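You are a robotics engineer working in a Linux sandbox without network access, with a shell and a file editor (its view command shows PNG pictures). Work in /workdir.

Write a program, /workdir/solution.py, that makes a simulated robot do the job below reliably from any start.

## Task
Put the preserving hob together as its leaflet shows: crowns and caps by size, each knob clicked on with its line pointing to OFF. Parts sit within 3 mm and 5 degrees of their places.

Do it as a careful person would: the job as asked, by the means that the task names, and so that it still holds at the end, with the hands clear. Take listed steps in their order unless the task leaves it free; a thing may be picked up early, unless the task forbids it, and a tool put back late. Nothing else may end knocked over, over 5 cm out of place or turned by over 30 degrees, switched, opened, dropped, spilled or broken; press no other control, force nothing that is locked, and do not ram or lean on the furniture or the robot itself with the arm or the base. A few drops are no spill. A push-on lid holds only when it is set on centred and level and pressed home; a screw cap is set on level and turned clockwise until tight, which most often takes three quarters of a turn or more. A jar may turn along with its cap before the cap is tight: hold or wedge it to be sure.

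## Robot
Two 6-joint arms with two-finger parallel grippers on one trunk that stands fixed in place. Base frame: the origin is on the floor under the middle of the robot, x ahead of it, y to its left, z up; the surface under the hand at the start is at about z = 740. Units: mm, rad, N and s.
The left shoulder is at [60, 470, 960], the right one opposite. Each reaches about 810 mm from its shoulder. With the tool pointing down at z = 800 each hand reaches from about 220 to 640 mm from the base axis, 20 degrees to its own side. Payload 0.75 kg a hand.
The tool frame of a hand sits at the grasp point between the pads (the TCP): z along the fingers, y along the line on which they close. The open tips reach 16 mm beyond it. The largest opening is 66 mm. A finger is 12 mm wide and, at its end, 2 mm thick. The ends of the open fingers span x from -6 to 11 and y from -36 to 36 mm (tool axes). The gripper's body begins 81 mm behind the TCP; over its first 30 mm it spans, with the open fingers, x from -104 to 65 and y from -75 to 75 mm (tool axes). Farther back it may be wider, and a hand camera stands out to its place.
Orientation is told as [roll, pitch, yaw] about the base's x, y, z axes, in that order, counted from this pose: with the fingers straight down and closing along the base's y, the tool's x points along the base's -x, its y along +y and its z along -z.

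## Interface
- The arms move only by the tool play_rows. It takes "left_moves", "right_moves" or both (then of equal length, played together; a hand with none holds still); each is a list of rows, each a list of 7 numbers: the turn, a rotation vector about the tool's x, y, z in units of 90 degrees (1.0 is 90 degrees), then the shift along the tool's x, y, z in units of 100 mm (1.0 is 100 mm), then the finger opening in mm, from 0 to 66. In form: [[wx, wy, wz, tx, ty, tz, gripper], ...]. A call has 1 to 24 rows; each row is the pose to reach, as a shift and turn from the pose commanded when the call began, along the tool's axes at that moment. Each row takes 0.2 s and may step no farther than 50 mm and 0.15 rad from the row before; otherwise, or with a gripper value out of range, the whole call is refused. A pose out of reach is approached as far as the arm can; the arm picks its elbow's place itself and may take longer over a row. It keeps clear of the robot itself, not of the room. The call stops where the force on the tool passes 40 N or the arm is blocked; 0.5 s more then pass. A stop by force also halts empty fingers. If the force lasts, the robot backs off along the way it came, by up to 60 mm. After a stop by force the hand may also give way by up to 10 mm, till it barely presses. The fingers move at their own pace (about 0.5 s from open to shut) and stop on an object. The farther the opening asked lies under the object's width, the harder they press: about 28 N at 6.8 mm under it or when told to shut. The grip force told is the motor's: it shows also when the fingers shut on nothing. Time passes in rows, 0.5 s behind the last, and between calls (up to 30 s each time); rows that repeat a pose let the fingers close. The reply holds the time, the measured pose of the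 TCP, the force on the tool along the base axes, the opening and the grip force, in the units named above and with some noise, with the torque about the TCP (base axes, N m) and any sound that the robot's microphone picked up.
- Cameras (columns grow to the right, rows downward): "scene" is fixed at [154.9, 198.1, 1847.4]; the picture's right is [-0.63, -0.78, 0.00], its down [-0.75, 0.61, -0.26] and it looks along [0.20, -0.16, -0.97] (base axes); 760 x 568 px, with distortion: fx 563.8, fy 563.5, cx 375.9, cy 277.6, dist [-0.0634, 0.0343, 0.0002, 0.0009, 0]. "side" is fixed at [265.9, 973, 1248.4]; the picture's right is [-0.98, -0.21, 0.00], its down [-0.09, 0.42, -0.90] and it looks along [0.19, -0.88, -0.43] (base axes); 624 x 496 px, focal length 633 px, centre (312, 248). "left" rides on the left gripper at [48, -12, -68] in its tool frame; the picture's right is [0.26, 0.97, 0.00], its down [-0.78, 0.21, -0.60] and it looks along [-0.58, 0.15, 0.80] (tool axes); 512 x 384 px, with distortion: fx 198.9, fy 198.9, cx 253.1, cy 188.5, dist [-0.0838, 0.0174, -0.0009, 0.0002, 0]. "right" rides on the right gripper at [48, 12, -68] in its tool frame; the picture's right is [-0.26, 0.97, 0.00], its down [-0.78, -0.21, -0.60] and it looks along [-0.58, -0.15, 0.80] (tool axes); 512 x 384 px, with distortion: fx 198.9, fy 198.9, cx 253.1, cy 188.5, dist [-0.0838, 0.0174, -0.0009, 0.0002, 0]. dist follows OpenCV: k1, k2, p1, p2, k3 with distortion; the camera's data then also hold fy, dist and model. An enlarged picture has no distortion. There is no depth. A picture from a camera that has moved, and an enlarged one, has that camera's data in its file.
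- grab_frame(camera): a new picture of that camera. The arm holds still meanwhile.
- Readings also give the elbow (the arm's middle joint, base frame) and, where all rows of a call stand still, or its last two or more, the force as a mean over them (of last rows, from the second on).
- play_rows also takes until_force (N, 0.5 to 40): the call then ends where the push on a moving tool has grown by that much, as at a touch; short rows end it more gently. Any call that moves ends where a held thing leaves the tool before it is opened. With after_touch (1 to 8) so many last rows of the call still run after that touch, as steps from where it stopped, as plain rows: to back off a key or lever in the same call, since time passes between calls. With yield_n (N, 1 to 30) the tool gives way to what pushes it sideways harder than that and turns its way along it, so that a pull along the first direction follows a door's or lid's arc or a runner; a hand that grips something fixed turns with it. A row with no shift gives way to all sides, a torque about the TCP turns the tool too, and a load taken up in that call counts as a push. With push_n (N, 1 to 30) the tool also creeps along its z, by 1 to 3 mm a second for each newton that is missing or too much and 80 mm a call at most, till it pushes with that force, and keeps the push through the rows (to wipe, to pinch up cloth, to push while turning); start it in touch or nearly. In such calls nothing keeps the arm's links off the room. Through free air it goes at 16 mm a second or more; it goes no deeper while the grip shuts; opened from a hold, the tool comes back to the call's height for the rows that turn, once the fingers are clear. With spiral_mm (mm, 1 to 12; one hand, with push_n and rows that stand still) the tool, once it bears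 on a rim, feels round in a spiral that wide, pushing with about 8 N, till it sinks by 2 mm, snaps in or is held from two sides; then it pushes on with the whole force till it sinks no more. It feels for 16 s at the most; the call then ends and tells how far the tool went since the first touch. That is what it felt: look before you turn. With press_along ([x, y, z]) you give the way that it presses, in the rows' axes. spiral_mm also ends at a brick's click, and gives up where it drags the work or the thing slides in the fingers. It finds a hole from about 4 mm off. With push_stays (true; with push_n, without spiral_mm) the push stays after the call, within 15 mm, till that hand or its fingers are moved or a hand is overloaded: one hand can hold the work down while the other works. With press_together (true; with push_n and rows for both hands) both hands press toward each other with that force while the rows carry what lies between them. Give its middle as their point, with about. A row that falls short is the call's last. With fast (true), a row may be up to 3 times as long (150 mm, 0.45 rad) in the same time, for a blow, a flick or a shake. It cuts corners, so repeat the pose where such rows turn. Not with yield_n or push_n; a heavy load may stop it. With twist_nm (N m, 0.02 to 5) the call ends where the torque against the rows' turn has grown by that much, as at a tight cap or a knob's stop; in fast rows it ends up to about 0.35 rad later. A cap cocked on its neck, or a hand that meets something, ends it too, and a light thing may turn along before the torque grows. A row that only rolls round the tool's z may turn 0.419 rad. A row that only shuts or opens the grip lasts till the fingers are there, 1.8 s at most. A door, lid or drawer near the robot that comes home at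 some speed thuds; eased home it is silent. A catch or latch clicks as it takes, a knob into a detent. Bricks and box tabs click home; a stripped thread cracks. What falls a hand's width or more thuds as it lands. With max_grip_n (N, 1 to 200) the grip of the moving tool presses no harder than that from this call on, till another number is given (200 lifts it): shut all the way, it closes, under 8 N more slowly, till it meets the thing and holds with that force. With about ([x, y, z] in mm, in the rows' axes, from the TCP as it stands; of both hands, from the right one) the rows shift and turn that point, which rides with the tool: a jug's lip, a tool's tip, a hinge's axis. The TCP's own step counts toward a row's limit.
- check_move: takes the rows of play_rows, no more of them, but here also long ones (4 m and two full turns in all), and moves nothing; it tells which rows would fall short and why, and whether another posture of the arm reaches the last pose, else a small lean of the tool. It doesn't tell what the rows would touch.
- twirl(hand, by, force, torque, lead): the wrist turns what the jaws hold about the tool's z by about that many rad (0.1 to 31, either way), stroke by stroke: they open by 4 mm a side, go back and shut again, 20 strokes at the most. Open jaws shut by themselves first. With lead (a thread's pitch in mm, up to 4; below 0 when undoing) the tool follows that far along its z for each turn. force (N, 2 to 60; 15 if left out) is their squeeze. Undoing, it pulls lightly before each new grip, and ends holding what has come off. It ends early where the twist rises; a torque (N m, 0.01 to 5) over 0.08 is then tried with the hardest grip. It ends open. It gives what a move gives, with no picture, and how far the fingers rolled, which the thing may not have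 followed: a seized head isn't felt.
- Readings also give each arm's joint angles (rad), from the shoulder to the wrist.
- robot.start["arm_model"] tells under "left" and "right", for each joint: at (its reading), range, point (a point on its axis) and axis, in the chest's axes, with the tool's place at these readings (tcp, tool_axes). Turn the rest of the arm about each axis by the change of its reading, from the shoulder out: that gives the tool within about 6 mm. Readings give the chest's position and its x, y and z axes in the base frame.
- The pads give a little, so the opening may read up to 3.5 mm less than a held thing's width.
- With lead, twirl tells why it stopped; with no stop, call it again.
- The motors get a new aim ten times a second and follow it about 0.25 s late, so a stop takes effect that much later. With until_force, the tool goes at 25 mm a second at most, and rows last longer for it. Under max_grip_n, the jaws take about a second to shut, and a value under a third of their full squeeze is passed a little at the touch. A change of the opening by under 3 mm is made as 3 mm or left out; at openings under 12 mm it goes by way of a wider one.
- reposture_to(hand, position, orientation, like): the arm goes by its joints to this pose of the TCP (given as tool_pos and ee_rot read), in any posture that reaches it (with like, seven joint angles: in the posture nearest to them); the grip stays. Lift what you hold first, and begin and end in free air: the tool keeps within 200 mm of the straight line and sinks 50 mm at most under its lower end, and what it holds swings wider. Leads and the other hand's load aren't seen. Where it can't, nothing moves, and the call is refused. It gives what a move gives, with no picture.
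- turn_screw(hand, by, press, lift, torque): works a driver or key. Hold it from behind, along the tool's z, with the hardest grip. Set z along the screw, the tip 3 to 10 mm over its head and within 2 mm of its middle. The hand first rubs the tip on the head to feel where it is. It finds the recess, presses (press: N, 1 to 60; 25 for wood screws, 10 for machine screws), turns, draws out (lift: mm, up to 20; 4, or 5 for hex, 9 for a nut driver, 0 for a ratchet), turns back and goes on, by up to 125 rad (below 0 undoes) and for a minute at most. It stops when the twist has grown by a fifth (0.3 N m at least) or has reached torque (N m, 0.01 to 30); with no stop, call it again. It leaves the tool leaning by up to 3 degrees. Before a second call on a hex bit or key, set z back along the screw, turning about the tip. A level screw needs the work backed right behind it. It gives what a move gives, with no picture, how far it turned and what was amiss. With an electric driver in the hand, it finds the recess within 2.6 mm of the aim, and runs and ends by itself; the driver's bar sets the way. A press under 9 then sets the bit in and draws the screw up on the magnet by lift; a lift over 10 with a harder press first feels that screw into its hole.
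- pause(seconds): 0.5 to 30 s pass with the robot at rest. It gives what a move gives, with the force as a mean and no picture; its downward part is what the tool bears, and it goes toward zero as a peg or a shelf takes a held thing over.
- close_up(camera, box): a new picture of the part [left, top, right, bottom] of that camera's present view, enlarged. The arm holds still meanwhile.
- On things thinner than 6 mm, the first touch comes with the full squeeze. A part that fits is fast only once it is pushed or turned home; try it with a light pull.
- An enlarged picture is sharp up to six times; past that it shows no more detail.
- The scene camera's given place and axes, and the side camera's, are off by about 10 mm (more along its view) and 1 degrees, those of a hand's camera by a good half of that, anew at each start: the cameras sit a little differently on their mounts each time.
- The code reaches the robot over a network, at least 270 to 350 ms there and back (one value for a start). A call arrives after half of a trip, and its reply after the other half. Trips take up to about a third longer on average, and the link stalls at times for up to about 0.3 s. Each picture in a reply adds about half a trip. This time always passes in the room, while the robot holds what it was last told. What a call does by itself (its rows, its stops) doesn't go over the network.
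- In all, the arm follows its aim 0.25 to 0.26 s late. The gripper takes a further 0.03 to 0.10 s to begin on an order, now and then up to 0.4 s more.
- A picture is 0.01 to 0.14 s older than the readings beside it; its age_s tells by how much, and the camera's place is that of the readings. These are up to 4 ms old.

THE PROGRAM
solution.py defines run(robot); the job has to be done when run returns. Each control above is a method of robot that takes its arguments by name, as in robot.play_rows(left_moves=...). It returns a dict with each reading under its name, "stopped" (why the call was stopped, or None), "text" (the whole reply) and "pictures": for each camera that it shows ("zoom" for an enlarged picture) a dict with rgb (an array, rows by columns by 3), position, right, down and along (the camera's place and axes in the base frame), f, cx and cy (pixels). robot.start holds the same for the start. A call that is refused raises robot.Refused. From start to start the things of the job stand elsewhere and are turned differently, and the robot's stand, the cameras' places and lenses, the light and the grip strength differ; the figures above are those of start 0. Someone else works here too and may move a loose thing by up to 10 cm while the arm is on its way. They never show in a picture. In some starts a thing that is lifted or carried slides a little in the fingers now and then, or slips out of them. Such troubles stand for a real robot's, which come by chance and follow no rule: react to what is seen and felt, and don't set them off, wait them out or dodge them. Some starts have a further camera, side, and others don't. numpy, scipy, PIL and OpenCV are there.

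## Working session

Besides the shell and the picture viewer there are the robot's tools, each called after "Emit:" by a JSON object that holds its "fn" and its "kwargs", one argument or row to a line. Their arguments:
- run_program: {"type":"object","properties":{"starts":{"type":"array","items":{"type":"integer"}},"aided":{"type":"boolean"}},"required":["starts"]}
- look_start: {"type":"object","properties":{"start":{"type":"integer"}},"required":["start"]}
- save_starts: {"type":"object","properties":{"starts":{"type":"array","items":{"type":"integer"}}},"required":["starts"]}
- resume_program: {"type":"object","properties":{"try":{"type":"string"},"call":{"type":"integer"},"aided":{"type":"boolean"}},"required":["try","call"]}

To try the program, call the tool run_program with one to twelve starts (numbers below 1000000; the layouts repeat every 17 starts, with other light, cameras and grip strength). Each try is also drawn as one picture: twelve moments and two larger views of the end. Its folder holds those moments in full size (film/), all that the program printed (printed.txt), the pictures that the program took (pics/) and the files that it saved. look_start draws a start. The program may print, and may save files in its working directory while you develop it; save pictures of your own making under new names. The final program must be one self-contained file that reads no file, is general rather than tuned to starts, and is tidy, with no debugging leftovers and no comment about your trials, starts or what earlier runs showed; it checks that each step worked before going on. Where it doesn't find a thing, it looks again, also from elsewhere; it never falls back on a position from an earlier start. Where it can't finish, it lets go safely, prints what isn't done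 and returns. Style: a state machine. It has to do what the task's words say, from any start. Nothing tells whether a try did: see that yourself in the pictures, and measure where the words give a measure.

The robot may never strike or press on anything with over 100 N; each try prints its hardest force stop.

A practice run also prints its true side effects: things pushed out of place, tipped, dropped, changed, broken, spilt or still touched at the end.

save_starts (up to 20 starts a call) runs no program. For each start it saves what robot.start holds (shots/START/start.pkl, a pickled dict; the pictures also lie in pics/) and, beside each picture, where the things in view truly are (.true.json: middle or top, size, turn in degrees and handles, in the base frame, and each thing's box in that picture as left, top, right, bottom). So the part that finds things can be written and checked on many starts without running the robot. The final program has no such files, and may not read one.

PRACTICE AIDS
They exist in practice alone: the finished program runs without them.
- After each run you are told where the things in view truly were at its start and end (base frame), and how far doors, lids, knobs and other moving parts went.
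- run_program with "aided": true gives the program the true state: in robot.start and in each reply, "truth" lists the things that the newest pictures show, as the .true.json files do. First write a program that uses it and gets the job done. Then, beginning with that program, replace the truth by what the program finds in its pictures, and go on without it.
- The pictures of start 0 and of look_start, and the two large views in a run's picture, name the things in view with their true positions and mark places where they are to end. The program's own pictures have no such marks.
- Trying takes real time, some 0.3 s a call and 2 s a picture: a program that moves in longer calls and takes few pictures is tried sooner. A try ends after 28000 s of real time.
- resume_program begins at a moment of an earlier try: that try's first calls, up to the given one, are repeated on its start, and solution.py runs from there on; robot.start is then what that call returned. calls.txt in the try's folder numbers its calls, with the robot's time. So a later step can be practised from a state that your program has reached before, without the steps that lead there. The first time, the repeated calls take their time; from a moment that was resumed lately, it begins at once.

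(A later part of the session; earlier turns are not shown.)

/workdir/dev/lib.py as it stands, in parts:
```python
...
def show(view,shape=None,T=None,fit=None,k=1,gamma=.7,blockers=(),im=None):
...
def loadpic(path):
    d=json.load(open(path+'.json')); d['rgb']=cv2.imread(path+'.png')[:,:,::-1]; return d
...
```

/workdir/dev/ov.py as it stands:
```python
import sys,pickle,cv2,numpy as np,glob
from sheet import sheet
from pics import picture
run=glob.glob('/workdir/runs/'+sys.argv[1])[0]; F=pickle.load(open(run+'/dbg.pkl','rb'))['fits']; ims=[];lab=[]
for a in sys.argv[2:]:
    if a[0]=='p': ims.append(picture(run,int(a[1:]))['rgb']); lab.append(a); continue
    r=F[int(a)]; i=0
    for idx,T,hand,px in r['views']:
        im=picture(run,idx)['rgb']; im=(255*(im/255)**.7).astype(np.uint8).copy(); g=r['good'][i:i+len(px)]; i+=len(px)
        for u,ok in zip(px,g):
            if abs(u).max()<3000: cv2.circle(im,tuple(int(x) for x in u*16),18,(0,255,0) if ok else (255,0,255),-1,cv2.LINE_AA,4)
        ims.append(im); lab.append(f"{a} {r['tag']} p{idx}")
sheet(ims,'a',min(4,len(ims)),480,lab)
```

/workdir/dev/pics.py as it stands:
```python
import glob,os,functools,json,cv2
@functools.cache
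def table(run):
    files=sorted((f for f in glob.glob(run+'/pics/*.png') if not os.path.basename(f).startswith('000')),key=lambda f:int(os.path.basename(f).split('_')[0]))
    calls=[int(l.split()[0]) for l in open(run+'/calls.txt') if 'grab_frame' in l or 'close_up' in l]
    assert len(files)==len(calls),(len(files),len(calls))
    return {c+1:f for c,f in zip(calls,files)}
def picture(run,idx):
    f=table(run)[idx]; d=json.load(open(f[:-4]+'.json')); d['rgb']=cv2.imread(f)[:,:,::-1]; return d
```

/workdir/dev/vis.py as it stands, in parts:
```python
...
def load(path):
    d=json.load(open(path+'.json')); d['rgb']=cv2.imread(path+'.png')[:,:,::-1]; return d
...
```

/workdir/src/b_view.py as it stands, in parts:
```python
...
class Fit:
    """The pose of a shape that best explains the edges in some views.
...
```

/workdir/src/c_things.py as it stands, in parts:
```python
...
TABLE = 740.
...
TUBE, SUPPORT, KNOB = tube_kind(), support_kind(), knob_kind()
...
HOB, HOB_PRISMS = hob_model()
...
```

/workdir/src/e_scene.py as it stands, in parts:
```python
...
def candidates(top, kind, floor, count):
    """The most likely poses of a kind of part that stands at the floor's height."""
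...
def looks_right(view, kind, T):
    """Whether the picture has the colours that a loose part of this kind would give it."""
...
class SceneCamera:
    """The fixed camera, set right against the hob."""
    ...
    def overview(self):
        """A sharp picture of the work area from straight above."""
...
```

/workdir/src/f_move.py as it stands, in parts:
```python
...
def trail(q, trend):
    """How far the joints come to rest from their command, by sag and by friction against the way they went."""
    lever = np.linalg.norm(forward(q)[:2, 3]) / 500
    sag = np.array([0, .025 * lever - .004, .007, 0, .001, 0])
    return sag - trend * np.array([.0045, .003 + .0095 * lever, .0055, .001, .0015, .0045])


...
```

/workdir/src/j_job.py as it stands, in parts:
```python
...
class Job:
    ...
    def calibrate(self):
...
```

```bash
cd /workdir; cat dev/t3.py; cat dev/sheet.py; grep -n "" runs/012_start4/calls.txt | sed -n '1,8p;42,52p' | cut -c1-200; awk '/^\[[0-9]+ .*approach pan support/{f=1} f' runs/012_start11/log.txt | grep -E 'approach|OFF|inspect|check|stand #|held #|back_off' | head -60 | cut -c1-200
```

```text
from lib import *
S=[0,1,2,3,5,7,8,10,11,14,15,16]
def top(s,run='007'):
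    d=pickle.load(open(f'../runs/{run}_start{s}/top.pkl','rb')); return View(d,d['T']),d['hob'],json.load(open(f'../shots/{s%17}/pics/000_scene.true.json'))['things'][-1:]+d['truth']
if __name__=='__main__':
    sheet([top(s)[0].rgb.astype(np.uint8) for s in S],'a',3,660,S)
import cv2,numpy as np,sys
def sheet(ims,name,cols=3,w=None,labels=None):
    ims=[cv2.imread(i) if isinstance(i,str) else np.ascontiguousarray(i[:,:,::-1]) for i in ims]
    w=w or ims[0].shape[1]; h=int(w*ims[0].shape[0]/ims[0].shape[1])
    ims=[cv2.resize(i,(w,h),interpolation=cv2.INTER_AREA if i.shape[1]>w else cv2.INTER_CUBIC) for i in ims]
    if labels:
        for i,l in zip(ims,labels): cv2.putText(i,str(l),(4,14),0,.45,(0,0,0),3); cv2.putText(i,str(l),(4,14),0,.45,(0,255,255),1)
    while len(ims)%cols: ims.append(ims[0]*0)
    cv2.imwrite('/workdir/v/'+name+'.png',np.vstack([np.hstack(ims[i:i+cols]) for i in range(0,len(ims),cols)]))
if __name__=='__main__':
    sheet(sys.argv[4:],sys.argv[1],int(sys.argv[2]),int(sys.argv[3]),[a.split('/')[-1][:-4] for a in sys.argv[4:]])
1:1 0.9 s reposture_to
2:2 5.0 s play_rows
3:3 6.0 s reposture_to
4:4 10.1 s play_rows
5:5 10.4 s grab_frame
6:6 11.0 s close_up
7:7 11.5 s close_up
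8:8 12.1 s grab_frame
42:42 71.9 s play_rows
43:43 72.2 s grab_frame
44:44 72.7 s close_up
45:45 73.2 s close_up
46:46 73.7 s close_up
47:47 74.2 s close_up
48:48 74.7 s close_up
49:49 75.2 s close_up
50:50 75.7 s close_up
51:51 76.2 s close_up
52:52 81.2 s play_rows
[632 916s 589r] approach pan support left tilt 0 from [497.  557.2 740. ] to [574.1 261.1 782. ] seat 0 cost 1.5
    stand #113 pic637 pan support share 0.94 n 288 x [-0.   0.2  2.3  0.3 -0.1 -0. ] doubt [0.1 0.1 0.2 0.1 0.2 0.1] 
    stand #114 pic640 pan support share 0.91 n 269 x [-0.  -0.1  0.2 -0.  -0.  -0. ] doubt [0.1 0.1 0.2 0.1 0.2 0.1] 
    held #115 pic647 pan support share 0.92 n 185 x [-0.2  0.3 -0.1  0.1 -0.6 -0.6] doubt [0.2 0.1 0.2 0.1 0.2 0.1] w 6.7 lean 0.5
    held #116 pic652 pan support share 0.90 n 180 x [ 0.   0.  -0.1 -0.  -0.1 -0. ] doubt [0.2 0.1 0.2 0.1 0.3 0.1] w 6.7 lean 0.6
    OFF [ 0.7 -0.4 22.3 -0.2 -0.5  0.5] TRUTH off [ 0. -0. 21.] tilt 0 yaw -179.0
[657 959s 610r] check 
    held #118 pic660 pan support share 0.83 n 168 x [-0.  -0.   0.  -0.1  0.2 -0.1] doubt [0.2 0.1 0.2 0.1 0.3 0.1] w 6.7 lean 0.1
    OFF [ 0.2 -1.   1.   0.2 -0.2 -0.2] TRUTH off [ 0. -1.  0.] tilt 0 yaw 180.0
[662 965s 616r] inspect 
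    stand #120 pic666 pan support share 0.86 n 178 x [-0.2 -0.8  0.7  0.2 -0.2 -0.1] doubt [0.1 0.1 0.2 0.1 0.2 0.1] 
    OFF [-0.6 -0.4  1.   0.  -0.  -0.1] TRUTH off [-1. -0.  0.] tilt 0 yaw 180.0
[674 974s 624r] approach pan support left tilt 16 from [389.3 416.7 740. ] to [574.5 136.1 782. ] seat 1 cost 2.0
    stand #122 pic679 pan support share 0.99 n 355 x [ 0.5 -0.1  1.9  0.   0.3  0.1] doubt [0.1 0.1 0.1 0.1 0.1 0.1] 
    stand #123 pic682 pan support share 0.99 n 342 x [ 0.  -0.   0.5  0.1  0.   0. ] doubt [0.1 0.1 0.1 0.1 0.2 0.1] 
    held #124 pic688 pan support share 0.90 n 222 x [ 0.4  0.2  0.5  0.   0.1 -0.4] doubt [0.2 0.1 0.2 0.1 0.3 0.1] w 6.7 lean 0.8
    held #125 pic693 pan support share 0.82 n 205 x [ 0.4 -0.1 -0.7 -0.4  0.2 -0.1] doubt [0.2 0.1 0.2 0.1 0.3 0.1] w 6.7 lean 0.3
    OFF [-0.3 -2.2 23.5  0.3  0.1  0.3] TRUTH off [ 0. -2. 22.] tilt 0 yaw 0.0
[698 1016s 643r] check 
    held #127 pic701 pan support share 0.72 n 179 x [-0.3 -0.1 -0.6 -0.9  1.5 -0.1] doubt [0.2 0.1 0.2 0.1 0.3 0.1] w 6.7 lean 1.4
    OFF [ 0.3 -0.4  1.7  1.1  0.8  0.3] TRUTH off [ 1. -1.  0.] tilt 0 yaw 0.0
[703 1022s 648r] inspect 
    stand #129 pic707 pan support share 0.96 n 236 x [ 1.2 -0.8  0.5  0.   0.1 -0.1] doubt [0.1 0.1 0.1 0.1 0.1 0.1] 
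    OFF [ 1.1 -1.   0.7  0.1  0.1 -0.1] TRUTH off [ 1. -1.  0.] tilt 0 yaw 0.0
[715 1032s 657r] approach pan support left tilt 35 from [745.  540.1 740. ] to [363.2 207.3 740. ] seat None cost 12.3
    stand #131 pic721 pan support share 0.93 n 339 x [-0.2  0.6  2.6  0.3 -0.1 -0.1] doubt [0.1 0.  0.1 0.1 0.1 0.1] 
    stand #132 pic724 pan support share 0.90 n 352 x [-0.2 -0.1 -0.2 -0.   0.1  0. ] doubt [0.1 0.  0.1 0.1 0.1 0.1] 
    held #133 pic730 pan support share 0.78 n 236 x [-0.9  0.8 -1.5 -1.2 -0.5  0.1] doubt [0.1 0.1 0.1 0.1 0.1 0.1] w 6.7 lean 0.5
    held #134 pic735 pan support share 0.74 n 225 x [ 0.1 -0.  -0.1  0.1 -0.  -0.2] doubt [0.1 0.1 0.1 0.1 0.1 0.1] w 6.7 lean 0.5
    OFF [-1.   3.3 23.8  0.1  0.5  0.1] TRUTH off [ 1. -3. 22.] tilt 1 yaw 90.0
[737 1074s 675r] check 
    held #136 pic740 pan support share 0.77 n 233 x [-0.6 -0.   0.3  0.5  0.1 -0.1] doubt [0.1 0.1 0.1 0.1 0.1 0.1] w 6.7 lean 0.2
    OFF [-0.5 -0.   1.  -0.2  0.1 -0.2] TRUTH off [ 1. -0.  0.] tilt 0 yaw 90.0
[742 1081s 678r] inspect 
[751 1087s 686r] approach pan support right tilt 40 from [364.9 208.1 740. ] to [574.9  11.1 782. ] seat 2 cost 5.1
    stand #138 pic756 pan support share 0.95 n 352 x [-0.7 -0.3  1.5  0.1 -0.  -0.1] doubt [0.1 0.  0.1 0.1 0.1 0.1] 
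    stand #139 pic759 pan support share 0.92 n 406 x [-0.3 -0.  -0.2  0.   0.1 -0. ] doubt [0.1 0.  0.1 0.1 0.1 0.1] 
    held #140 pic765 pan support share 0.80 n 272 x [ 0.8 -0.1 -0.8  0.7 -0.8  0.3] doubt [0.1 0.1 0.1 0.1 0.1 0.1] w 6.7 lean 0.8
    held #141 pic770 pan support share 0.68 n 231 x [ 0.3 -0.1 -0.1 -0.4  0.3  0.1] doubt [0.1 0.1 0.1 0.1 0.1 0.1] w 6.7 lean 0.5
    OFF [ 3.1  0.8 28.5  0.4  0.2  0.3] TRUTH off [ 4.  0. 27.] tilt 0 yaw 0.0
[773 1125s 704r] check 
    held #143 pic776 pan support share 0.68 n 233 x [0.  0.1 0.1 0.2 0.3 0.1] doubt [0.1 0.1 0.1 0.1 0.1 0.1] w 6.7 lean 0.1
    OFF [-0.3  0.8  1.2 -0.1 -0.1 -0.4] TRUTH off [1. 1. 0.] tilt 0 yaw 0.0
[778 1133s 711r] inspect 
    stand #145 pic782 pan support share 0.85 n 254 x [ 0.1  2.6  3.8 -2.8  0.   1.4] doubt [0.1 0.1 0.1 0.1 0.2 0.1] 
    OFF [ 0.3  2.5  4.  -2.8  0.1  1.3] TRUTH off [1. 4. 0.] tilt 3 yaw 1.0
[790 1143s 720r] approach knob left tilt 0 from [391.  112.8 740. ] to [478.1 260.7 782.3] seat 0 cost 0.2
    stand #147 pic795 knob share 0.00 n 0 x [0. 0. 0. 0. 0. 0.] doubt [6.  6.  3.  0.6 0.6 5.7] 
[803 1160s 729r] approach knob left tilt 0 from [335.2  76.2 740. ] to [478.1 260.7 782.3] seat 0 cost 0.2
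    stand #148 pic808 knob share 0.85 n 93 x [ 1.  -0.4 -0.5 -0.  -0.1  0.9] doubt [0.1 0.1 0.4 0.4 0.5 0.8] 
    stand #149 pic811 knob share 0.86 n 93 x [-0.2 -0.  -0.1  0.  -0.1  0.3] doubt [0.1 0.1 0.3 0.4 0.5 0.8] 
    held #150 pic817 knob share 0.92 n 61 x [-0.3 -0.5 -0.6  1.  -0.2 -1. ] doubt [0.3 0.1 0.5 0.5 0.8 1. ] w 11.0 lean 1.1
    held #151 pic821 knob share 0.87 n 53 x [ 0.  -0.   0.2 -0.2 -0.1 -0.3] doubt [0.3 0.2 0.5 0.6 0.8 1.3] w 10.8 lean 0.4
    OFF [ 1.   0.3 28.5  0.  -0.2  0.1] TRUTH off [ 1.   0.  29.7] tilt 1 yaw -90.0
[825 1195s 747r] check 
    held #153 pic828 knob share 0.75 n 46 x [ 0.1 -0.  -0.2 -0.1 -0.1  0.1] doubt [0.3 0.1 0.5 0.7 0.8 1.3] w 10.8 lean 0.5
    OFF [ 0.6  0.   0.7  0.3 -0.4  0. ] TRUTH off [1.  0.  0.7] tilt 1 yaw -90.0
[833 1207s 759r] inspect 
    stand #155 pic837 knob share 0.88 n 80 x [ 0.3  0.  -0.8  0.2 -0.9  0.5] doubt [0.3 0.2 0.4 0.6 0.6 1. ] 
    OFF [ 0.2  0.  -0.5  0.3 -0.9  0.5] TRUTH off [ 0.   0.  -0.3] tilt 0 yaw -90.0
```

```bash
cd /workdir; awk '/^\[770 /,/^\[790 /' runs/012_start11/log.txt | cut -c1-220; cd dev; cat > t11.py <<'E'
from lib import *
from pics import picture
run='/workdir/runs/012_start11'
D=pickle.load(open(run+'/dbg.pkl','rb'))
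for n,t in D['truths']:
    if 770<=n<=782: print(n,[(x['centre'],x['foot_top_z'],x['tilt'],x['yaw']) for x in t if x['name']=='pan support' and x['centre'][1]<50])
E
python3 t11.py; python3 ov.py 012_start11 143 145
```

```text
770 [([585.0, -13.0, 824.0], [797.0, 851.0], 1, 0.0)]
771 [([583.0, -16.0, 817.0], [791.0, 843.0], 0, 0.0)]
772 [([583.0, -16.0, 808.0], [782.0, 834.0], 0, 0.0)]
773 [([584.0, -14.0, 808.0], [782.0, 834.0], 0, 0.0)]
774 [([584.0, -14.0, 808.0], [782.0, 834.0], 0, 0.0)]
775 [([584.0, -14.0, 808.0], [782.0, 834.0], 0, 0.0)]
776 [([585.0, -12.0, 813.0], [787.0, 839.0], 0, 0.0)]
777 [([584.0, -11.0, 811.0], [782.0, 839.0], 3, 1.0)]
778 [([584.0, -11.0, 811.0], [782.0, 839.0], 3, 1.0)]
779 [([584.0, -11.0, 811.0], [782.0, 839.0], 3, 1.0)]
780 [([584.0, -11.0, 811.0], [782.0, 839.0], 3, 1.0)]
781 [([584.0, -11.0, 811.0], [782.0, 839.0], 3, 1.0)]
782 [([584.0, -11.0, 811.0], [782.0, 839.0], 3, 1.0)]
```

View /workdir/v/a.png

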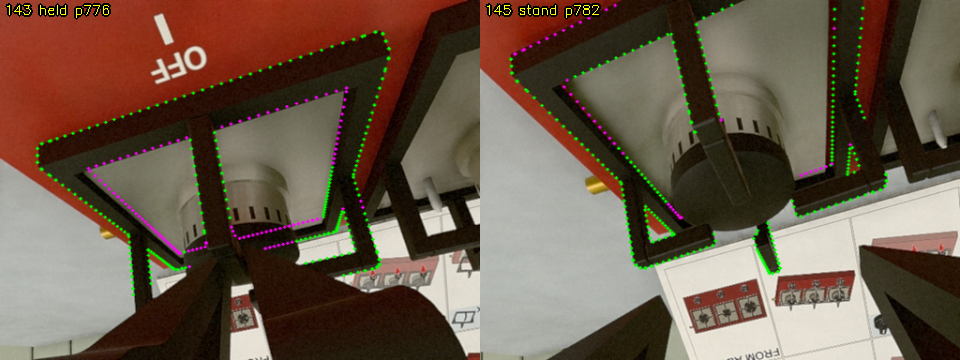

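```bash
cd /workdir/dev; cat > replay.py <<'E'
from lib import *
from pics import picture,table
class Replay:
    """robot stand-in that serves the pictures of a run from a call on"""
    def __init__(s,run,call=0):
        s.run='/workdir/runs/'+run; s.keys=[k for k in table(s.run) if k>call]
        s.start={'pictures':{'scene':loadpic(s.run+'/pics/000_scene')}}
    def seek(s,call): s.keys=[k for k in table(s.run) if k>call]
    def grab_frame(s,camera): return {'pictures':{camera:picture(s.run,s.keys.pop(0))}}
    def close_up(s,camera,box): return {'pictures':{'zoom':picture(s.run,s.keys.pop(0))}}
def scene_at(run,call):
    R=Replay(run); sc=SceneCamera(R); hob=sc.calibrate(); R.seek(call); return sc,hob,sc.overview()
E
cat > t12.py <<'E'
from replay import *
sc,hob,top=scene_at('012_start4',165)
im=top.rgb.astype(np.uint8).copy()
for g in candidates(top,TUBE,TABLE,10):
    fit=Fit([top],TUBE.shape,g,np.r_[4,4,0,0,0,0],(5,2,2),blockers=[(HOB,hob)])
    print(g[:3,3],fit.T[:3,3],fit.share,looks_right(top,TUBE,fit.T))
    show(top,fit=fit,im=im)
cv2.imwrite('../v/a.png',im[:,:,::-1])
E
python3 t12.py
```

```text
[ 522.7  -113.26  740.  ] [ 522.7  -113.26  740.  ] 0.0 True
[528.23 142.86 740.  ] [528.23 142.86 740.  ] 0.0 False
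[287.34 249.46 740.  ] [288.81 249.35 740.  ] 0.872 False
[ 533.77 -332.    740.  ] [ 533.52 -330.83  740.  ] 0.2462686567164179 False
[809.27  16.88 740.  ] [808.5   16.34 740.  ] 0.22321428571428573 False
[ 630.68 -257.24  740.  ] [ 630.33 -255.72  740.  ] 0.2755905511811024 False
[ 471.47 -239.24  740.  ] [ 470.59 -238.66  740.  ] 0.28346456692913385 False
[ 310.88 -157.56  740.  ] [ 309.2  -158.06  740.  ] 0.1893939393939394 False
[ 549.   -188.02  740.  ] [ 547.3  -189.36  740.  ] 0.35555555555555557 False
[ 557.31 -188.02  740.  ] [ 558.53 -188.94  740.  ] 0.375 False
```

View /workdir/v/a.png

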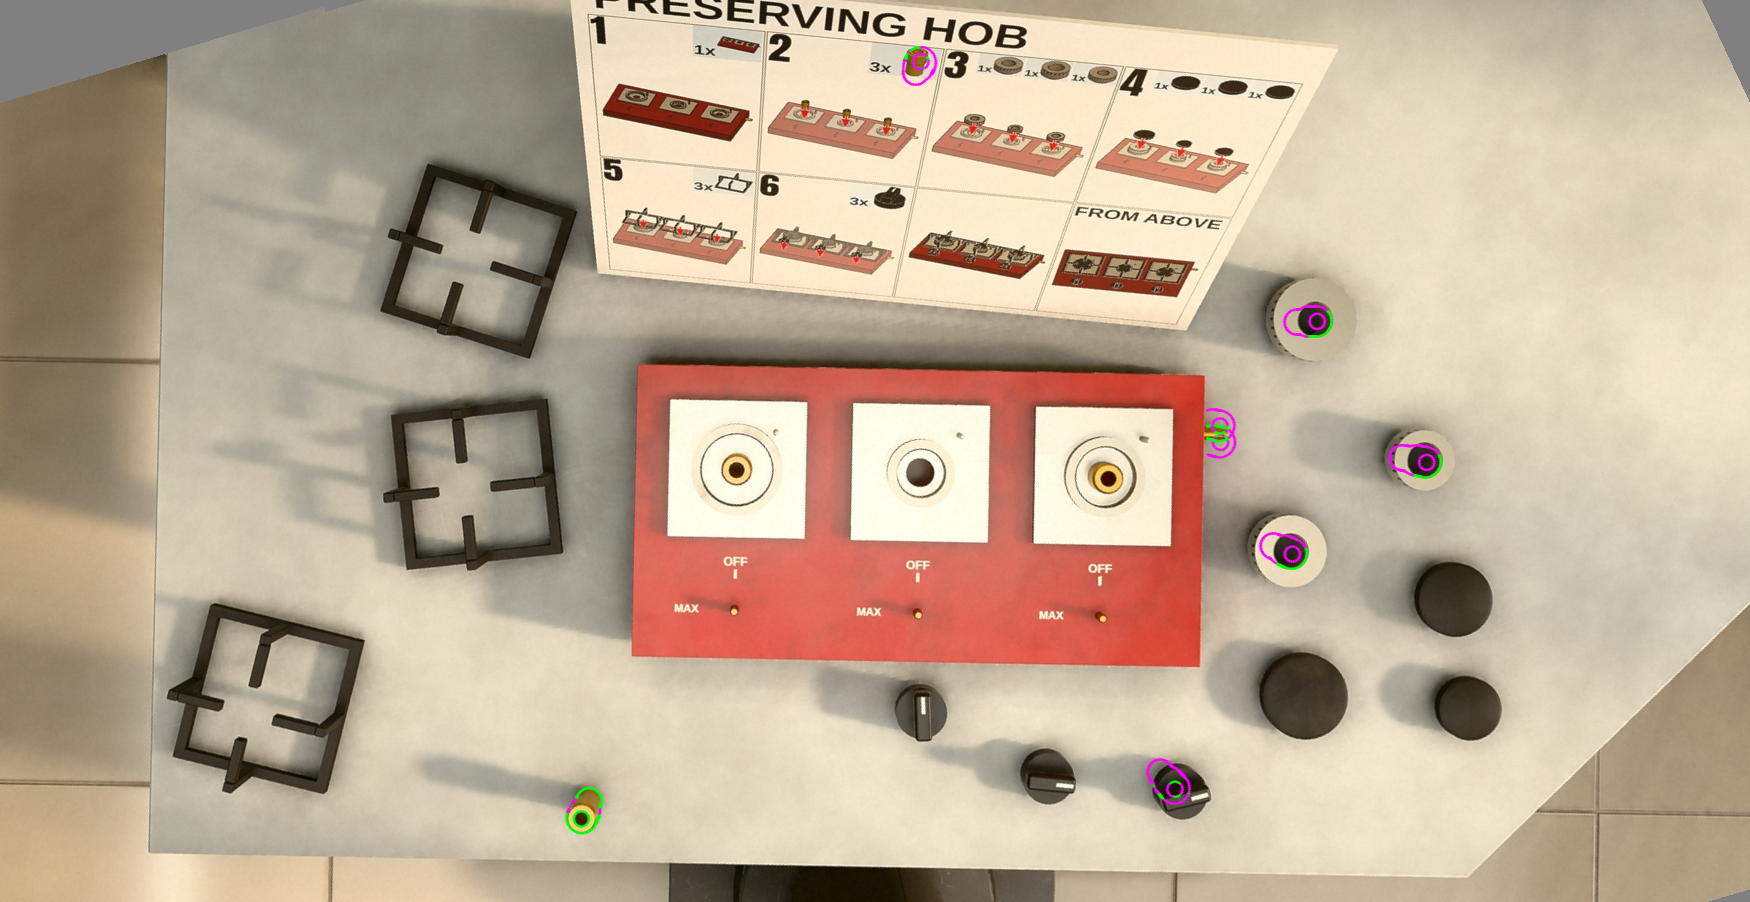

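```bash
cd /workdir; grep -E "STOP|SOUND" runs/01[012]*/log.txt runs/009*/log.txt | grep -v snap | cut -c1-200; for s in 1 5 7 11 15; do echo == $s; grep -E -B3 '\] (let_go|back_off)' runs/012_start$s/log.txt | cut -c1-200; grep -B1 '\] retreat' runs/012_start$s/log.txt | grep 'stand #' | cut -c1-200; done
```

```text
runs/012_start10/log.txt:    STOP 93 play_rows stopped in row 3 (left hand): the force on the tool passed its limit at 40 N (the readings are from after the stop); the commanded pose is now the measur
runs/012_start10/log.txt:    STOP 98 play_rows stopped in row 5 (left hand): the force on the tool passed its limit at 40 N (the readings are from after the stop); the commanded pose is now the measur
runs/012_start10/log.txt:    STOP 115 play_rows stopped in row 6 (left hand): the force on the tool passed its limit at 40 N (the readings are from after the stop); the commanded pose is now the measu
runs/012_start10/log.txt:    STOP 130 play_rows stopped in row 5 (left hand): the force on the tool passed its limit at 44 N (the readings are from after the stop) (hand on the robot's body); the comm
runs/012_start4/log.txt:    STOP 62 play_rows stopped in row 7 (left hand): the held thing left the tool; the commanded pose is now the measured one
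runs/012_start7/log.txt:    STOP 452 play_rows stopped in row 6 (right hand): the held thing left the tool; the commanded pose is now the measured one
runs/012_start7/log.txt:    STOP 525 play_rows stopped in row 3 (right hand): the held thing left the tool; the commanded pose is now the measured one
== 1
    stand #35 pic224 medium crown share 0.00 n 0 x [0. 0. 0. 0. 0. 0.] doubt [3.  3.  1.5 0.6 0.6 0. ] 
== 5
      mv 720 d [-0.4 -0.1 -8.6] miss [ 0.1 -0.2  3.3  0.4 -0.1 -0. ] F [-2.  -3.4  1.1] w 6.5 h 3.4  off [-0.  0.  0.] tilt 1 yaw -90.0
      mv 721 d [-0.1  0.2 -6.3] miss [ 1.  -0.   6.   0.4 -0.2 -0. ] F [-10.9 -10.1   0.5] w 6.5 h 3.1  off [-0.  0.  0.] tilt 1 yaw -90.0
      mv 722 d [-0.7 -0.4  6.1] miss [ 0.5 -0.9  0.3 -0.2 -0.1 -0.1] F [ 7.5  7.5 -7.6] w 6.5 h 9.5  off [-0. -1.  6.] tilt 1 yaw -90.0
[722 1026s 648r] back_off 
== 7
      mv 450 d [ -0.3   0.4 -14.8] miss [ 0.2  0.3 -0.7 -0.2 -0.1 -0.2] F [-6.4 -1.1  3.9] w 60.0 
    STOP 452 play_rows stopped in row 6 (right hand): the held thing left the tool; the commanded pose is now the measured one
      mv 452 d [-0.9 -0.9 20.7] miss [-0.9  0.9 -0.7  0.   0.3  0.1] F [-1.5 -0.1  0.1] w 0.0 
[452 671s 429r] let_go 
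--
      mv 524 d [-56.9 322.3   1.3] miss [-2.8  0.6 -0.4 -0.1  0.1  0.2] F [ -8.9 -16.   -1.8] w 59.2 
    STOP 525 play_rows stopped in row 3 (right hand): the held thing left the tool; the commanded pose is now the measured one
      mv 525 d [  2.8  -0.6 -49.6] miss [ 2.4  0.9  3.8  0.4  0.1 -0.4] F [-2.9 -2.7  0. ] w 0.0 
[525 774s 487r] let_go 
    stand #60 pic340 small crown share 0.00 n 0 x [0. 0. 0. 0. 0. 0.] doubt [3.  3.  1.5 0.6 0.6 0. ] 
== 11
      mv 379 d [-0.9  0.2  6. ] miss [-0.5  1.1 -1.4  0.2 -0.1 -0.2] F [ 2.9 -1.9 -6.9] w 57.1 h 9.1  off [0. 1. 7.] tilt 3 yaw 95.0
      mv 380 d [ 0.2 -0.7 -9.6] miss [ 1.2 -0.6  4.9 -0.3 -0.5 -0.1] F [-0.3 -1.1  5.4] w 57.1 h 4.4  off [ 1. -0.  1.] tilt 4 yaw 95.0
      mv 381 d [-0.9  0.2  6. ] miss [-0.7  0.4 -1.1 -0.   0.3 -0.1] F [ 0.1  0.1 -6.8] w 57.1 h 9.2  off [ 0. -0.  7.] tilt 3 yaw 95.0
[381 566s 370r] back_off 
--
      mv 404 d [-0.4 -0.1 -2. ] miss [-0.7 -0.1  0.1 -0.1  0.1 -0.3] F [-9.8  3.5 -0.2] w 57.1 h 7.5  off [ 0. -0.  2.] tilt 7 yaw 96.0
      mv 405 d [ 0.7  0.1 -8.6] miss [ 0.9 -0.5  5.1 -0.3 -0.4 -0.1] F [-13.9   5.8   5.7] w 57.1 h 4.0  off [ 1. -0. -1.] tilt 7 yaw 96.0
      mv 406 d [-0.6  0.1  6. ] miss [-2.   1.  -2.2  0.2  0.6  0.2] F [-0.5  0.4 -7.4] w 57.1 h 7.8  off [-1.  1.  3.] tilt 6 yaw 97.0
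[406 610s 403r] back_off 
    stand #147 pic795 knob share 0.00 n 0 x [0. 0. 0. 0. 0. 0.] doubt [6.  6.  3.  0.6 0.6 5.7] 
== 15
      mv 132 d [-1.2  0.2 -2.7] miss [-0.2  0.7  0.9 -0.   0.1  0.1] F [-12.6   7.7   0.3] w 18.9 h 28.3  off [ 1.  1. 27.] tilt 1 yaw 128.0
      mv 133 d [ 0.2 -0.7 -9.4] miss [ 2.4 -0.6  6.9 -0.5 -0.7 -0. ] F [ 1.3 -1.9  7. ] w 18.9 h 25.8  off [ 3. -1. 24.] tilt 2 yaw 128.0
      mv 134 d [-2.2  0.2  5.2] miss [-3.1  0.1 -3.6  0.3  0.6  0.1] F [-11.4   7.9   0. ] w 18.9 h 27.4  off [-2.  0. 26.] tilt 1 yaw 128.0
[134 198s 136r] back_off 
--
      mv 397 d [1.9 0.2 1.1] miss [-3.8  0.8 -0.7 -0.1  0.5  0.4] F [-7.5 -0.7  2. ] w 65.9 
      mv 399 d [ 2.4 -1.9 20.6] miss [-2.4  0.4 -3.  -0.1  0.4 -0.2] F [ 0.6  1.6 -7.3] w 50.6 
    held #65 pic402 medium cap share 0.45 n 41 x [-1.4  1.7  4.6  0.1 -4.  -0.3] doubt [0.6 0.6 1.3 1.1 1.3 2. ] w 50.6 lean 4.9
[401 562s 357r] let_go 
--
      mv 823 d [-1.5  0.1 -0.9] miss [ 1.5  0.5  0.6  0.2 -0.2  0. ] F [15.2 12.6 -2.3] w 10.9 h 15.4  off [ 2.   1.  15.7] tilt 0 yaw -90.0
      mv 824 d [-1.5 -0.5 -9.1] miss [ 1.2  1.   5.3  0.5 -0.5  0. ] F [7.2 5.3 9.4] w 10.9 h 11.6  off [ 2.   2.  11.7] tilt 0 yaw -90.0
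      mv 825 d [-0.9 -1.4  6. ] miss [ 0.7  1.7  1.2  0.2 -0.2  0. ] F [ 9.5  7.5 -4.3] w 10.9 h 18.8  off [ 2.   2.  18.7] tilt 0 yaw -90.0
[825 1144s 708r] back_off 
```

```bash
cd /workdir; awk '/^\[43[0-9] .*approach/,/^\[56[0-9] /' runs/012_start7/log.txt | grep -vE 'hob #' | cut -c1-190 | head -120
```

```text
(no output)
```

```bash
cd /workdir; grep -E '^\[' runs/012_start7/log.txt | awk -F'[[ ]' '$2>435 && $2<600' | grep -E 'approach|let_go' | cut -c1-160; cd dev; cat > t11.py <<'E'
from lib import *
import sys
run='/workdir/runs/'+sys.argv[1]; a,b=int(sys.argv[2]),int(sys.argv[3]); name=' '.join(sys.argv[4:])
D=pickle.load(open(run+'/dbg.pkl','rb')); last=None
for n,t in D['truths']:
    l=[(x['centre'],x['foot_top_z'],x['tilt'],x['yaw']) for x in t if x['name']==name]
    if a<=n<=b and l!=last: print(n,l); last=l
E
python3 t11.py 012_start7 448 456 large burner cap;python3 t11.py 012_start7 520 545 large burner cap;  python3 t11.py 012_start15 394 440 medium burner cap; awk '/^\[3[6-9][0-9] .*approach/{f=1} f' ../runs/012_start15/log.txt | head -24 | cut -c1-200
```

```text
[441 648s 422r] approach small cap right tilt 35 from [ 349.  -291.4  740. ] to [576.2  27.  807. ] seat 0 cost 4.6
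[452 671s 429r] let_go 
[464 682s 439r] approach small cap right tilt 35 from [ 348.5 -291.4  740. ] to [576.2  27.  807. ] seat 0 cost 4.6
[507 742s 475r] approach large cap right tilt 16 from [ 437.  -232.6  740. ] to [377.8  89.2 740. ] seat None cost 5.5
[525 774s 487r] let_go 
[537 786s 497r] approach large cap left tilt 16 from [380.7 100.3 740. ] to [577.5 152.  807. ] seat 0 cost 1.9
[578 842s 531r] approach pan support left tilt 8 from [458.  337.5 740. ] to [577.5 152.  782. ] seat 0 cost 1.9
448 [([447.0, -251.0, 748.0], [740.0, 755.0], 0, 178.0)]
520 [([445.0, -251.0, 766.0], [758.0, 773.0], 0, 178.0)]
521 [([445.0, -251.0, 766.0], [758.0, 774.0], 0, 178.0)]
522 [([446.0, -251.0, 766.0], [758.0, 774.0], 0, 178.0)]
523 [([445.0, -252.0, 817.0], [809.0, 824.0], 0, 178.0)]
524 [([381.0, 70.0, 818.0], [809.0, 826.0], 1, 148.0)]
525 [([387.0, 81.0, 748.0], [740.0, 755.0], 0, 146.0)]
394 [([506.0, -389.0, 748.0], [740.0, 755.0], 0, -75.0)]
398 [([503.0, -387.0, 748.0], [740.0, 756.0], 0, -74.0)]
399 [([503.0, -389.0, 765.0], [758.0, 773.0], 0, -75.0)]
401 [([504.0, -389.0, 766.0], [758.0, 774.0], 0, -75.0)]
402 [([504.0, -389.0, 748.0], [740.0, 755.0], 0, -75.0)]
422 [([503.0, -389.0, 748.0], [740.0, 756.0], 0, -75.0)]
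423 [([501.0, -388.0, 765.0], [757.0, 773.0], 1, -75.0)]
425 [([501.0, -388.0, 765.0], [757.0, 774.0], 1, -75.0)]
426 [([498.0, -388.0, 843.0], [835.0, 852.0], 1, -75.0)]
427 [([581.0, -116.0, 846.0], [838.0, 855.0], 1, -121.0)]
428 [([583.0, -115.0, 836.0], [827.0, 844.0], 1, -121.0)]
431 [([584.0, -114.0, 829.0], [821.0, 837.0], 1, -121.0)]
432 [([584.0, -114.0, 824.0], [816.0, 833.0], 1, -121.0)]
433 [([583.0, -116.0, 821.0], [813.0, 830.0], 1, -121.0)]
434 [([582.0, -115.0, 821.0], [812.0, 830.0], 1, -121.0)]
435 [([583.0, -114.0, 815.0], [807.0, 824.0], 1, -121.0)]
436 [([584.0, -114.0, 815.0], [807.0, 823.0], 1, -121.0)]
439 [([585.0, -113.0, 818.0], [810.0, 826.0], 1, -121.0)]
440 [([584.0, -115.0, 815.0], [807.0, 822.0], 0, -126.0)]
[384 535s 347r] approach medium cap right tilt 16 from [ 489.7 -390.9  740. ] to [ 575.  -117.8  807. ] seat 0 cost 1.6
      mv 385 d [ 448.  -192.7    0. ] miss [-0.8  1.  -3.9 -0.   0.7 -0.2] F [-10.6   0.7  -4.3] w 65.9 
      mv 386 d [   0.8   -1.  -159.1] miss [ 4.2  0.4  1.3 -0.1 -0.3  0.1] F [1.7 1.3 3.1] w 65.9 
    stand #63 pic389 medium cap share 0.98 n 102 x [ 1.6  0.3  2.2 -0.1 -0.4 -0. ] doubt [0.2 0.1 0.3 0.5 0.5 0. ] 
      mv 389 d [ -4.1   1.2 -48.6] miss [-0.3 -1.5  0.2 -0.3 -0.4  0.1] F [2.8 1.4 3.3] w 65.9 
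    stand #64 pic392 medium cap share 0.97 n 101 x [-0.2  0.2 -0.4  0.  -0.4 -0. ] doubt [0.1 0.1 0.2 0.4 0.3 0. ] 
[391 550s 352r] grasp 
      mv 392 d [  0.1   1.4 -14.6] miss [-1.6 -0.  -1.   0.1  0.3 -0. ] F [-8.   0.7  3.7] w 65.9 
      mv 393 d [1.6 0.  1. ] miss [-0.8 -0.1 -1.4  0.1  0.3 -0. ] F [-9.3  0.9  2.2] w 65.9 
      mv 394 d [  0.8   0.1 -13.6] miss [ 1.7 -0.5  2.2  0.1 -0.4 -0.2] F [-1.9  0.8  3.5] w 65.9 
      mv 395 d [-1.7  0.5 -2.2] miss [ 2.7 -1.1  1.7  0.1 -0.5 -0.2] F [ 0.  -0.5  2.4] w 65.9 
      mv 396 d [-2.7  1.1 -1.7] miss [-1.9 -0.2 -1.1 -0.1  0.1 -0.2] F [ 3.2 -0.6  2.7] w 65.9 
      mv 397 d [1.9 0.2 1.1] miss [-3.8  0.8 -0.7 -0.1  0.5  0.4] F [-7.5 -0.7  2. ] w 65.9 
      mv 399 d [ 2.4 -1.9 20.6] miss [-2.4  0.4 -3.  -0.1  0.4 -0.2] F [ 0.6  1.6 -7.3] w 50.6 
    held #65 pic402 medium cap share 0.45 n 41 x [-1.4  1.7  4.6  0.1 -4.  -0.3] doubt [0.6 0.6 1.3 1.1 1.3 2. ] w 50.6 lean 4.9
[401 562s 357r] let_go 
      mv 403 d [ 0.  0. 35.] miss [ 0.4  0.1  1.5  0.1 -0.  -0. ] F [-1.6  0.5 -5.4] w 65.6 
[403 566s 358r] retreat 
      mv 404 d [  0.   -0.  180.9] miss [-1.   0.8  0.6  0.2  0.1  0.2] F [-1.2  0.2 -6.4] w 65.6 
      mv 405 d [-448.6  188.2   -0.6] miss [-0.2 -0.5 -0.   0.5  0.1  0.3] F [0.7 8.8 2.3] w 65.6 
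[405 573s 360r] survey 
    loose 9 seated 6
[412 573s 366r] choose 
[412 573s 367r] approach medium cap right tilt 16 from [ 487.8 -390.9  740. ] to [ 575.  -117.8  807. ] seat 0 cost 1.7
```

```bash
cd /workdir/dev; python3 ov.py 012_start15 65 p401 64 68 && cat > t13.py <<'E'
from lib import *
import collections
S=collections.defaultdict(list)
for f in sorted(glob.glob('/workdir/runs/'+sys.argv[1]+'*/log.txt')):
    st=None
    for l in open(f):
        if l[0]=='[': st=l.split(']')[1].split()[0]
        w=l.split()
        if w and w[0] in('held','stand','hob'):
            i=w.index('share'); S[(w[0],st,w[i-1])].append(float(w[i+1]))
for k in sorted(S): print(k,len(S[k]),np.percentile(S[k],[0,10,50,90]))
E
python3 t13.py 012
```

```text
('held', 'align', 'cap') 24 [0.3  0.9  0.99 1.  ]
('held', 'align', 'crown') 28 [0.8  0.87 0.93 0.96]
('held', 'align', 'knob') 17 [0.81 0.84 0.87 0.97]
('held', 'align', 'support') 29 [0.55 0.62 0.8  0.92]
('held', 'align', 'tube') 29 [0.32 0.74 0.86 0.92]
('held', 'check', 'cap') 24 [0.93 0.95 0.98 1.  ]
('held', 'check', 'crown') 26 [0.78 0.83 0.91 0.95]
('held', 'check', 'knob') 16 [0.67 0.68 0.76 0.92]
('held', 'check', 'support') 23 [0.6  0.67 0.8  0.95]
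('held', 'check', 'tube') 27 [0.33 0.45 0.57 0.7 ]
('held', 'grasp', 'cap') 26 [0.45 0.68 0.99 1.  ]
('held', 'grasp', 'crown') 26 [0.85 0.87 0.93 0.97]
('held', 'grasp', 'knob') 16 [0.81 0.84 0.91 0.97]
('held', 'grasp', 'support') 24 [0.62 0.74 0.91 0.96]
('held', 'grasp', 'tube') 25 [0.72 0.74 0.86 0.91]
('hob', 'align', 'hob') 127 [0.46 0.73 0.93 1.  ]
('hob', 'check', 'hob') 116 [0.41 0.67 0.91 1.  ]
('hob', 'inspect', 'hob') 90 [0.56 0.72 0.97 1.  ]
('stand', 'approach', 'cap') 54 [0.57 0.87 0.98 1.  ]
('stand', 'approach', 'crown') 56 [0.   0.84 0.9  0.94]
('stand', 'approach', 'knob') 33 [0.   0.81 0.86 0.88]
('stand', 'approach', 'support') 48 [0.86 0.89 0.94 0.98]
('stand', 'approach', 'tube') 52 [0.68 0.76 0.87 0.93]
('stand', 'inspect', 'cap') 18 [0.08 0.86 0.96 0.99]
('stand', 'inspect', 'crown') 18 [0.67 0.7  0.77 0.84]
('stand', 'inspect', 'knob') 15 [0.83 0.85 0.89 0.94]
('stand', 'inspect', 'support') 17 [0.74 0.84 0.89 0.98]
('stand', 'inspect', 'tube') 22 [0.8  0.85 0.93 1.  ]
```

View /workdir/v/a.png

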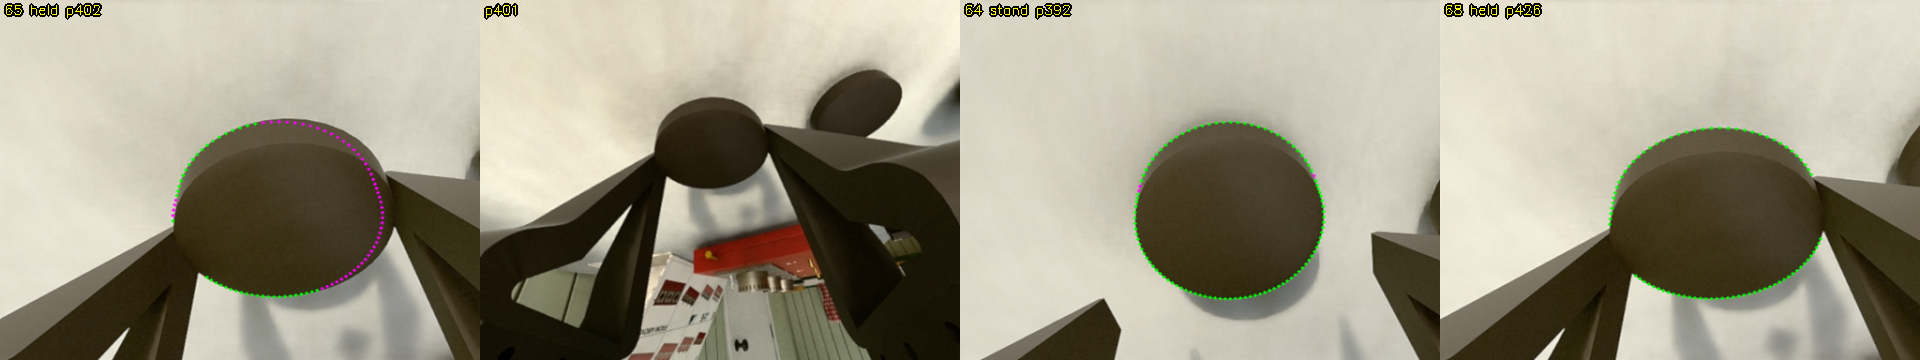

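```bash
cd /workdir/dev; cat > t14.py <<'E'
from lib import *
np.set_printoptions(precision=1)
for f in sorted(glob.glob('/workdir/runs/'+sys.argv[1]+'*/dbg.pkl')):
    M=pickle.load(open(f,'rb'))['moves']
    for side in ('left','right'):
        m=[x for x in M if x['side']==side]
        rows=[]
        for a,b in zip(m[:-1],m[1:]):
            if a['free'] and b['free'] and a['state'][2]==b['state'][2] and abs(b['want']-a['q']).max()<.08 and abs(b['q']-b['want']).max()<.03:
                rows.append(((b['q']-b['cmd']-trail(b['want'],b['trend']))-(a['q']-a['cmd']-trail(a['want'],a['trend'])),b['trend']-a['trend'],b['q']-b['want']))
        if len(rows)<20: continue
        e,t,ms=map(np.array,zip(*rows))
        k=(e*t).sum(0)/(t*t).sum(0)
        print(f.split('/')[-2],side,len(rows),'extra fric',-k*1e3,'rms',e.std(0)*1e3,'after',(e-k*t).std(0)*1e3,'miss',ms.std(0)*1e3)
E
python3 t14.py 012
```

```text
012_start1 left 75 extra fric [-0.8  1.3 -1.   0.  -1.3 -1.6] rms [2.3 4.3 6.5 2.4 6.4 4.1] after [2.1 4.2 6.5 2.4 6.3 3.7] miss [2.3 4.5 7.6 2.3 6.4 3.3]
012_start1 right 88 extra fric [-1.   0.9 -1.7 -0.  -3.   0.3] rms [1.6 3.8 6.6 3.5 7.4 4.3] after [1.4 3.7 6.2 3.5 6.6 4.3] miss [1.6 3.5 6.  3.4 6.1 4.1]
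012_start10 left 28 extra fric [ 0.5  0.3  0.9  0.3 -0.4 -0.2] rms [1.9 5.  9.3 3.3 6.2 3.9] after [1.8 5.  9.2 3.2 6.2 3.9] miss [2.4 4.3 7.8 3.8 5.3 5. ]
012_start11 left 110 extra fric [-0.4  1.9 -0.1 -0.2 -1.5 -0.5] rms [1.3 4.8 6.7 2.9 6.5 3.7] after [1.3 4.4 6.7 2.9 6.2 3.6] miss [1.4 4.7 6.6 3.  5.9 3.5]
012_start11 right 68 extra fric [-0.6  2.  -2.1 -0.2 -1.1 -0.2] rms [1.4 3.9 7.1 3.1 6.4 4.4] after [1.2 3.5 6.7 3.1 6.3 4.4] miss [1.4 3.8 6.  3.  5.5 3.9]
012_start15 left 81 extra fric [-0.6  1.2  0.1 -0.6 -1.1 -0.3] rms [1.5 4.6 6.8 2.7 6.4 3.4] after [1.4 4.4 6.8 2.6 6.3 3.3] miss [1.6 4.6 6.9 2.5 5.7 3.4]
012_start15 right 121 extra fric [-0.5  1.9 -0.5 -0.3 -0.8 -0. ] rms [1.4 5.  7.3 3.1 6.5 3.9] after [1.3 4.8 7.3 3.1 6.5 3.9] miss [1.6 5.5 6.6 3.  5.7 3.7]
012_start2 left 100 extra fric [-0.2  1.9 -0.7 -0.1 -0.5 -1.4] rms [1.3 3.7 6.2 4.3 5.2 6.2] after [1.3 3.2 6.1 4.3 5.2 5.9] miss [1.4 3.8 5.9 3.5 4.7 5. ]
012_start2 right 66 extra fric [-0.   1.9 -0.6 -0.4 -0.3  0.2] rms [1.2 3.9 5.2 4.2 5.1 4.8] after [1.2 3.6 5.2 4.2 5.1 4.7] miss [1.5 4.  5.1 3.9 4.9 4.5]
012_start5 left 82 extra fric [ 0.2  2.  -0.8 -0.1 -0.3 -0.3] rms [1.2 4.1 5.7 3.9 6.4 4.5] after [1.2 3.7 5.6 3.9 6.4 4.5] miss [1.5 3.9 5.9 3.4 6.  4. ]
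012_start5 right 86 extra fric [ 0.5  0.  -2.8  0.  -0.3 -0.7] rms [ 1.6  4.9 12.   3.6  7.8  4.4] after [ 1.6  4.9 11.7  3.6  7.8  4.3] miss [1.8 3.9 7.9 3.2 6.  3.9]
012_start7 left 82 extra fric [-0.9  0.9 -1.6 -1.2 -1.2 -1.1] rms [1.7 4.4 7.9 4.3 7.  5. ] after [1.5 4.3 7.5 4.1 6.9 4.8] miss [1.8 4.2 6.9 3.4 5.9 4.1]
012_start7 right 99 extra fric [-0.9 -0.  -1.3  0.  -0.8 -1.8] rms [1.8 4.9 7.1 3.9 7.1 5.2] after [1.5 4.9 6.9 3.9 7.  4.7] miss [1.7 4.5 6.6 3.5 5.8 4.4]
```

```bash
cd /workdir/dev; cat > t15.py <<'E'
from lib import *
import collections,re
np.set_printoptions(precision=1)
nums=lambda s:np.array([float(x) for x in re.findall(r'-?\d+\.?\d*',s)])
S=collections.defaultdict(list); H=collections.defaultdict(list)
for f in sorted(glob.glob('/workdir/runs/'+sys.argv[1]+'*/log.txt')):
    st=None
    for l in open(f):
        if l[0]=='[':
            st=l.split(']')[1].split()[0]
            if st=='approach': kind=re.search(r'(\w+) (left|right)',l)[1]; seat='None' not in l
        w=l.split()
        if w and w[0] in('held','stand'): share=float(w[w.index('share')+1]); no=w[1]
        if w and w[0]=='OFF' and 'TRUTH' in l and seat:
            o=nums(l.split('TRUTH')[0]); t=nums(l.split('TRUTH')[1])
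            if abs(t[:3]).max()<60: S[(st,kind)].append(np.r_[np.hypot(*o[:2]),o[2],np.hypot(*o[3:5]),abs(o[5]),np.hypot(*t[:2]),o[2]-t[2],t[3]])
            if st=='inspect' and (np.hypot(*o[:2])>2.2 or abs(o[2])>2 or share<.6): print(f.split('/')[-2],no,share,kind,l.strip())
        if st=='lower' and ' off [' in l and seat:
            h=float(l.split(' h ')[1].split()[0]); t=nums(l.split(' off ')[1])
            if t[2]<.8: H[kind].append(h)
print('xy z tilt yaw | true xy, z err, true tilt')
for k in sorted(S): a=np.array(S[k]); print(k,len(a),'med',np.median(a,0),'max',a.max(0),'minz',a[:,[1,5]].min(0))
for k in H: print(k,len(H[k]),np.percentile(H[k],[0,10,50,90,100]))
E
python3 t15.py 012; grep -c snap ../runs/012*/log.txt
```

```text
012_start11 #145 0.85 support OFF [ 0.3  2.5  4.  -2.8  0.1  1.3] TRUTH off [1. 4. 0.] tilt 3 yaw 1.0
012_start5 #84 0.08 cap OFF [ 0.3 -1.1 -0.3  0.1 -0.1  0.2] TRUTH off [ 4.  4. -1.] tilt 15 yaw 125.0
xy z tilt yaw | true xy, z err, true tilt
('align', 'cap') 18 med [ 1.2 22.2  0.3  0.1  1.   1.8  1. ] max [ 2.7 25.8  3.3  0.4  3.2  7.   6. ] minz [17.5  1.1]
('align', 'crown') 20 med [ 1.4 33.8  0.4  0.2  1.2  0.9  0. ] max [ 3.  35.7  6.8  0.6  3.   5.   7. ] minz [27.9  0.2]
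('align', 'knob') 16 med [ 1.8 27.8  0.4  0.2  1.4 -0.5  1. ] max [ 3.6 31.1  0.7  1.   3.2  1.1  3. ] minz [26.  -1.2]
('align', 'support') 23 med [ 1.7 21.6  0.6  0.2  1.4  1.6  0. ] max [ 4.3 28.5  5.4  0.5  4.   7.1  5. ] minz [16.5  0.6]
('align', 'tube') 26 med [ 1.7 40.5  0.6  0.2  1.7  0.4  1. ] max [ 71.4  44.5   5.3   0.8  57.2   2.  101. ] minz [ -6.7 -23.7]
('check', 'cap') 18 med [1.4 1.4 0.5 0.2 1.4 1.4 1. ] max [2.  1.9 1.9 0.5 2.2 1.9 2. ] minz [1. 1.]
('check', 'crown') 18 med [0.7 0.6 0.3 0.2 1.  0.6 0. ] max [1.1 1.3 1.6 0.3 1.4 1.3 1. ] minz [0.2 0.2]
('check', 'knob') 15 med [0.6 0.9 0.2 0.2 1.  0.1 1. ] max [1.8 3.3 0.6 0.5 1.4 0.7 3. ] minz [ 0.4 -0.8]
('check', 'support') 17 med [0.9 1.1 0.3 0.1 1.  1.1 0. ] max [1.5 1.7 1.4 0.4 1.4 1.7 0. ] minz [0.6 0.6]
('check', 'tube') 24 med [1.2 8.8 2.  0.1 1.  0.9 1. ] max [ 51.1  12.9   6.9   0.5  39.9   1.7 106. ] minz [ -2.2 -23.2]
('inspect', 'cap') 18 med [1.2 1.1 0.7 0.  1.4 1.1 0. ] max [ 1.6  1.4  1.4  0.2  5.7  1.4 15. ] minz [-0.3  0.7]
('inspect', 'crown') 18 med [0.6 0.6 0.3 0.  1.  0.6 0. ] max [1.1 0.9 0.9 0.1 1.4 0.9 0. ] minz [0.3 0.3]
('inspect', 'knob') 15 med [ 0.3 -0.3  0.9  0.6  0.   0.   0. ] max [1.8 0.3 2.3 1.7 0.  0.6 0. ] minz [-0.9 -0.6]
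('inspect', 'support') 17 med [1.  1.  0.1 0.1 1.4 1.  0. ] max [2.5 4.  2.8 1.3 4.1 4.  3. ] minz [0.6 0.6]
('inspect', 'tube') 22 med [0.6 0.3 1.  0.  0.5 0.3 0. ] max [1.7 0.8 2.  0.1 1.4 1.5 3. ] minz [-0.2 -0.1]
crown 35 [0.  0.2 0.5 3.3 4. ]
cap 53 [0.7 1.3 1.8 3.7 8.1]
support 73 [0.4 0.9 2.3 4.2 6. ]
knob 17 [0.2 0.5 0.9 1.  1.6]
../runs/012_start1/log.txt:3
../runs/012_start10/log.txt:0
../runs/012_start11/log.txt:3
../runs/012_start15/log.txt:3
../runs/012_start2/log.txt:0
../runs/012_start4/log.txt:0
../runs/012_start5/log.txt:3
../runs/012_start7/log.txt:3
```

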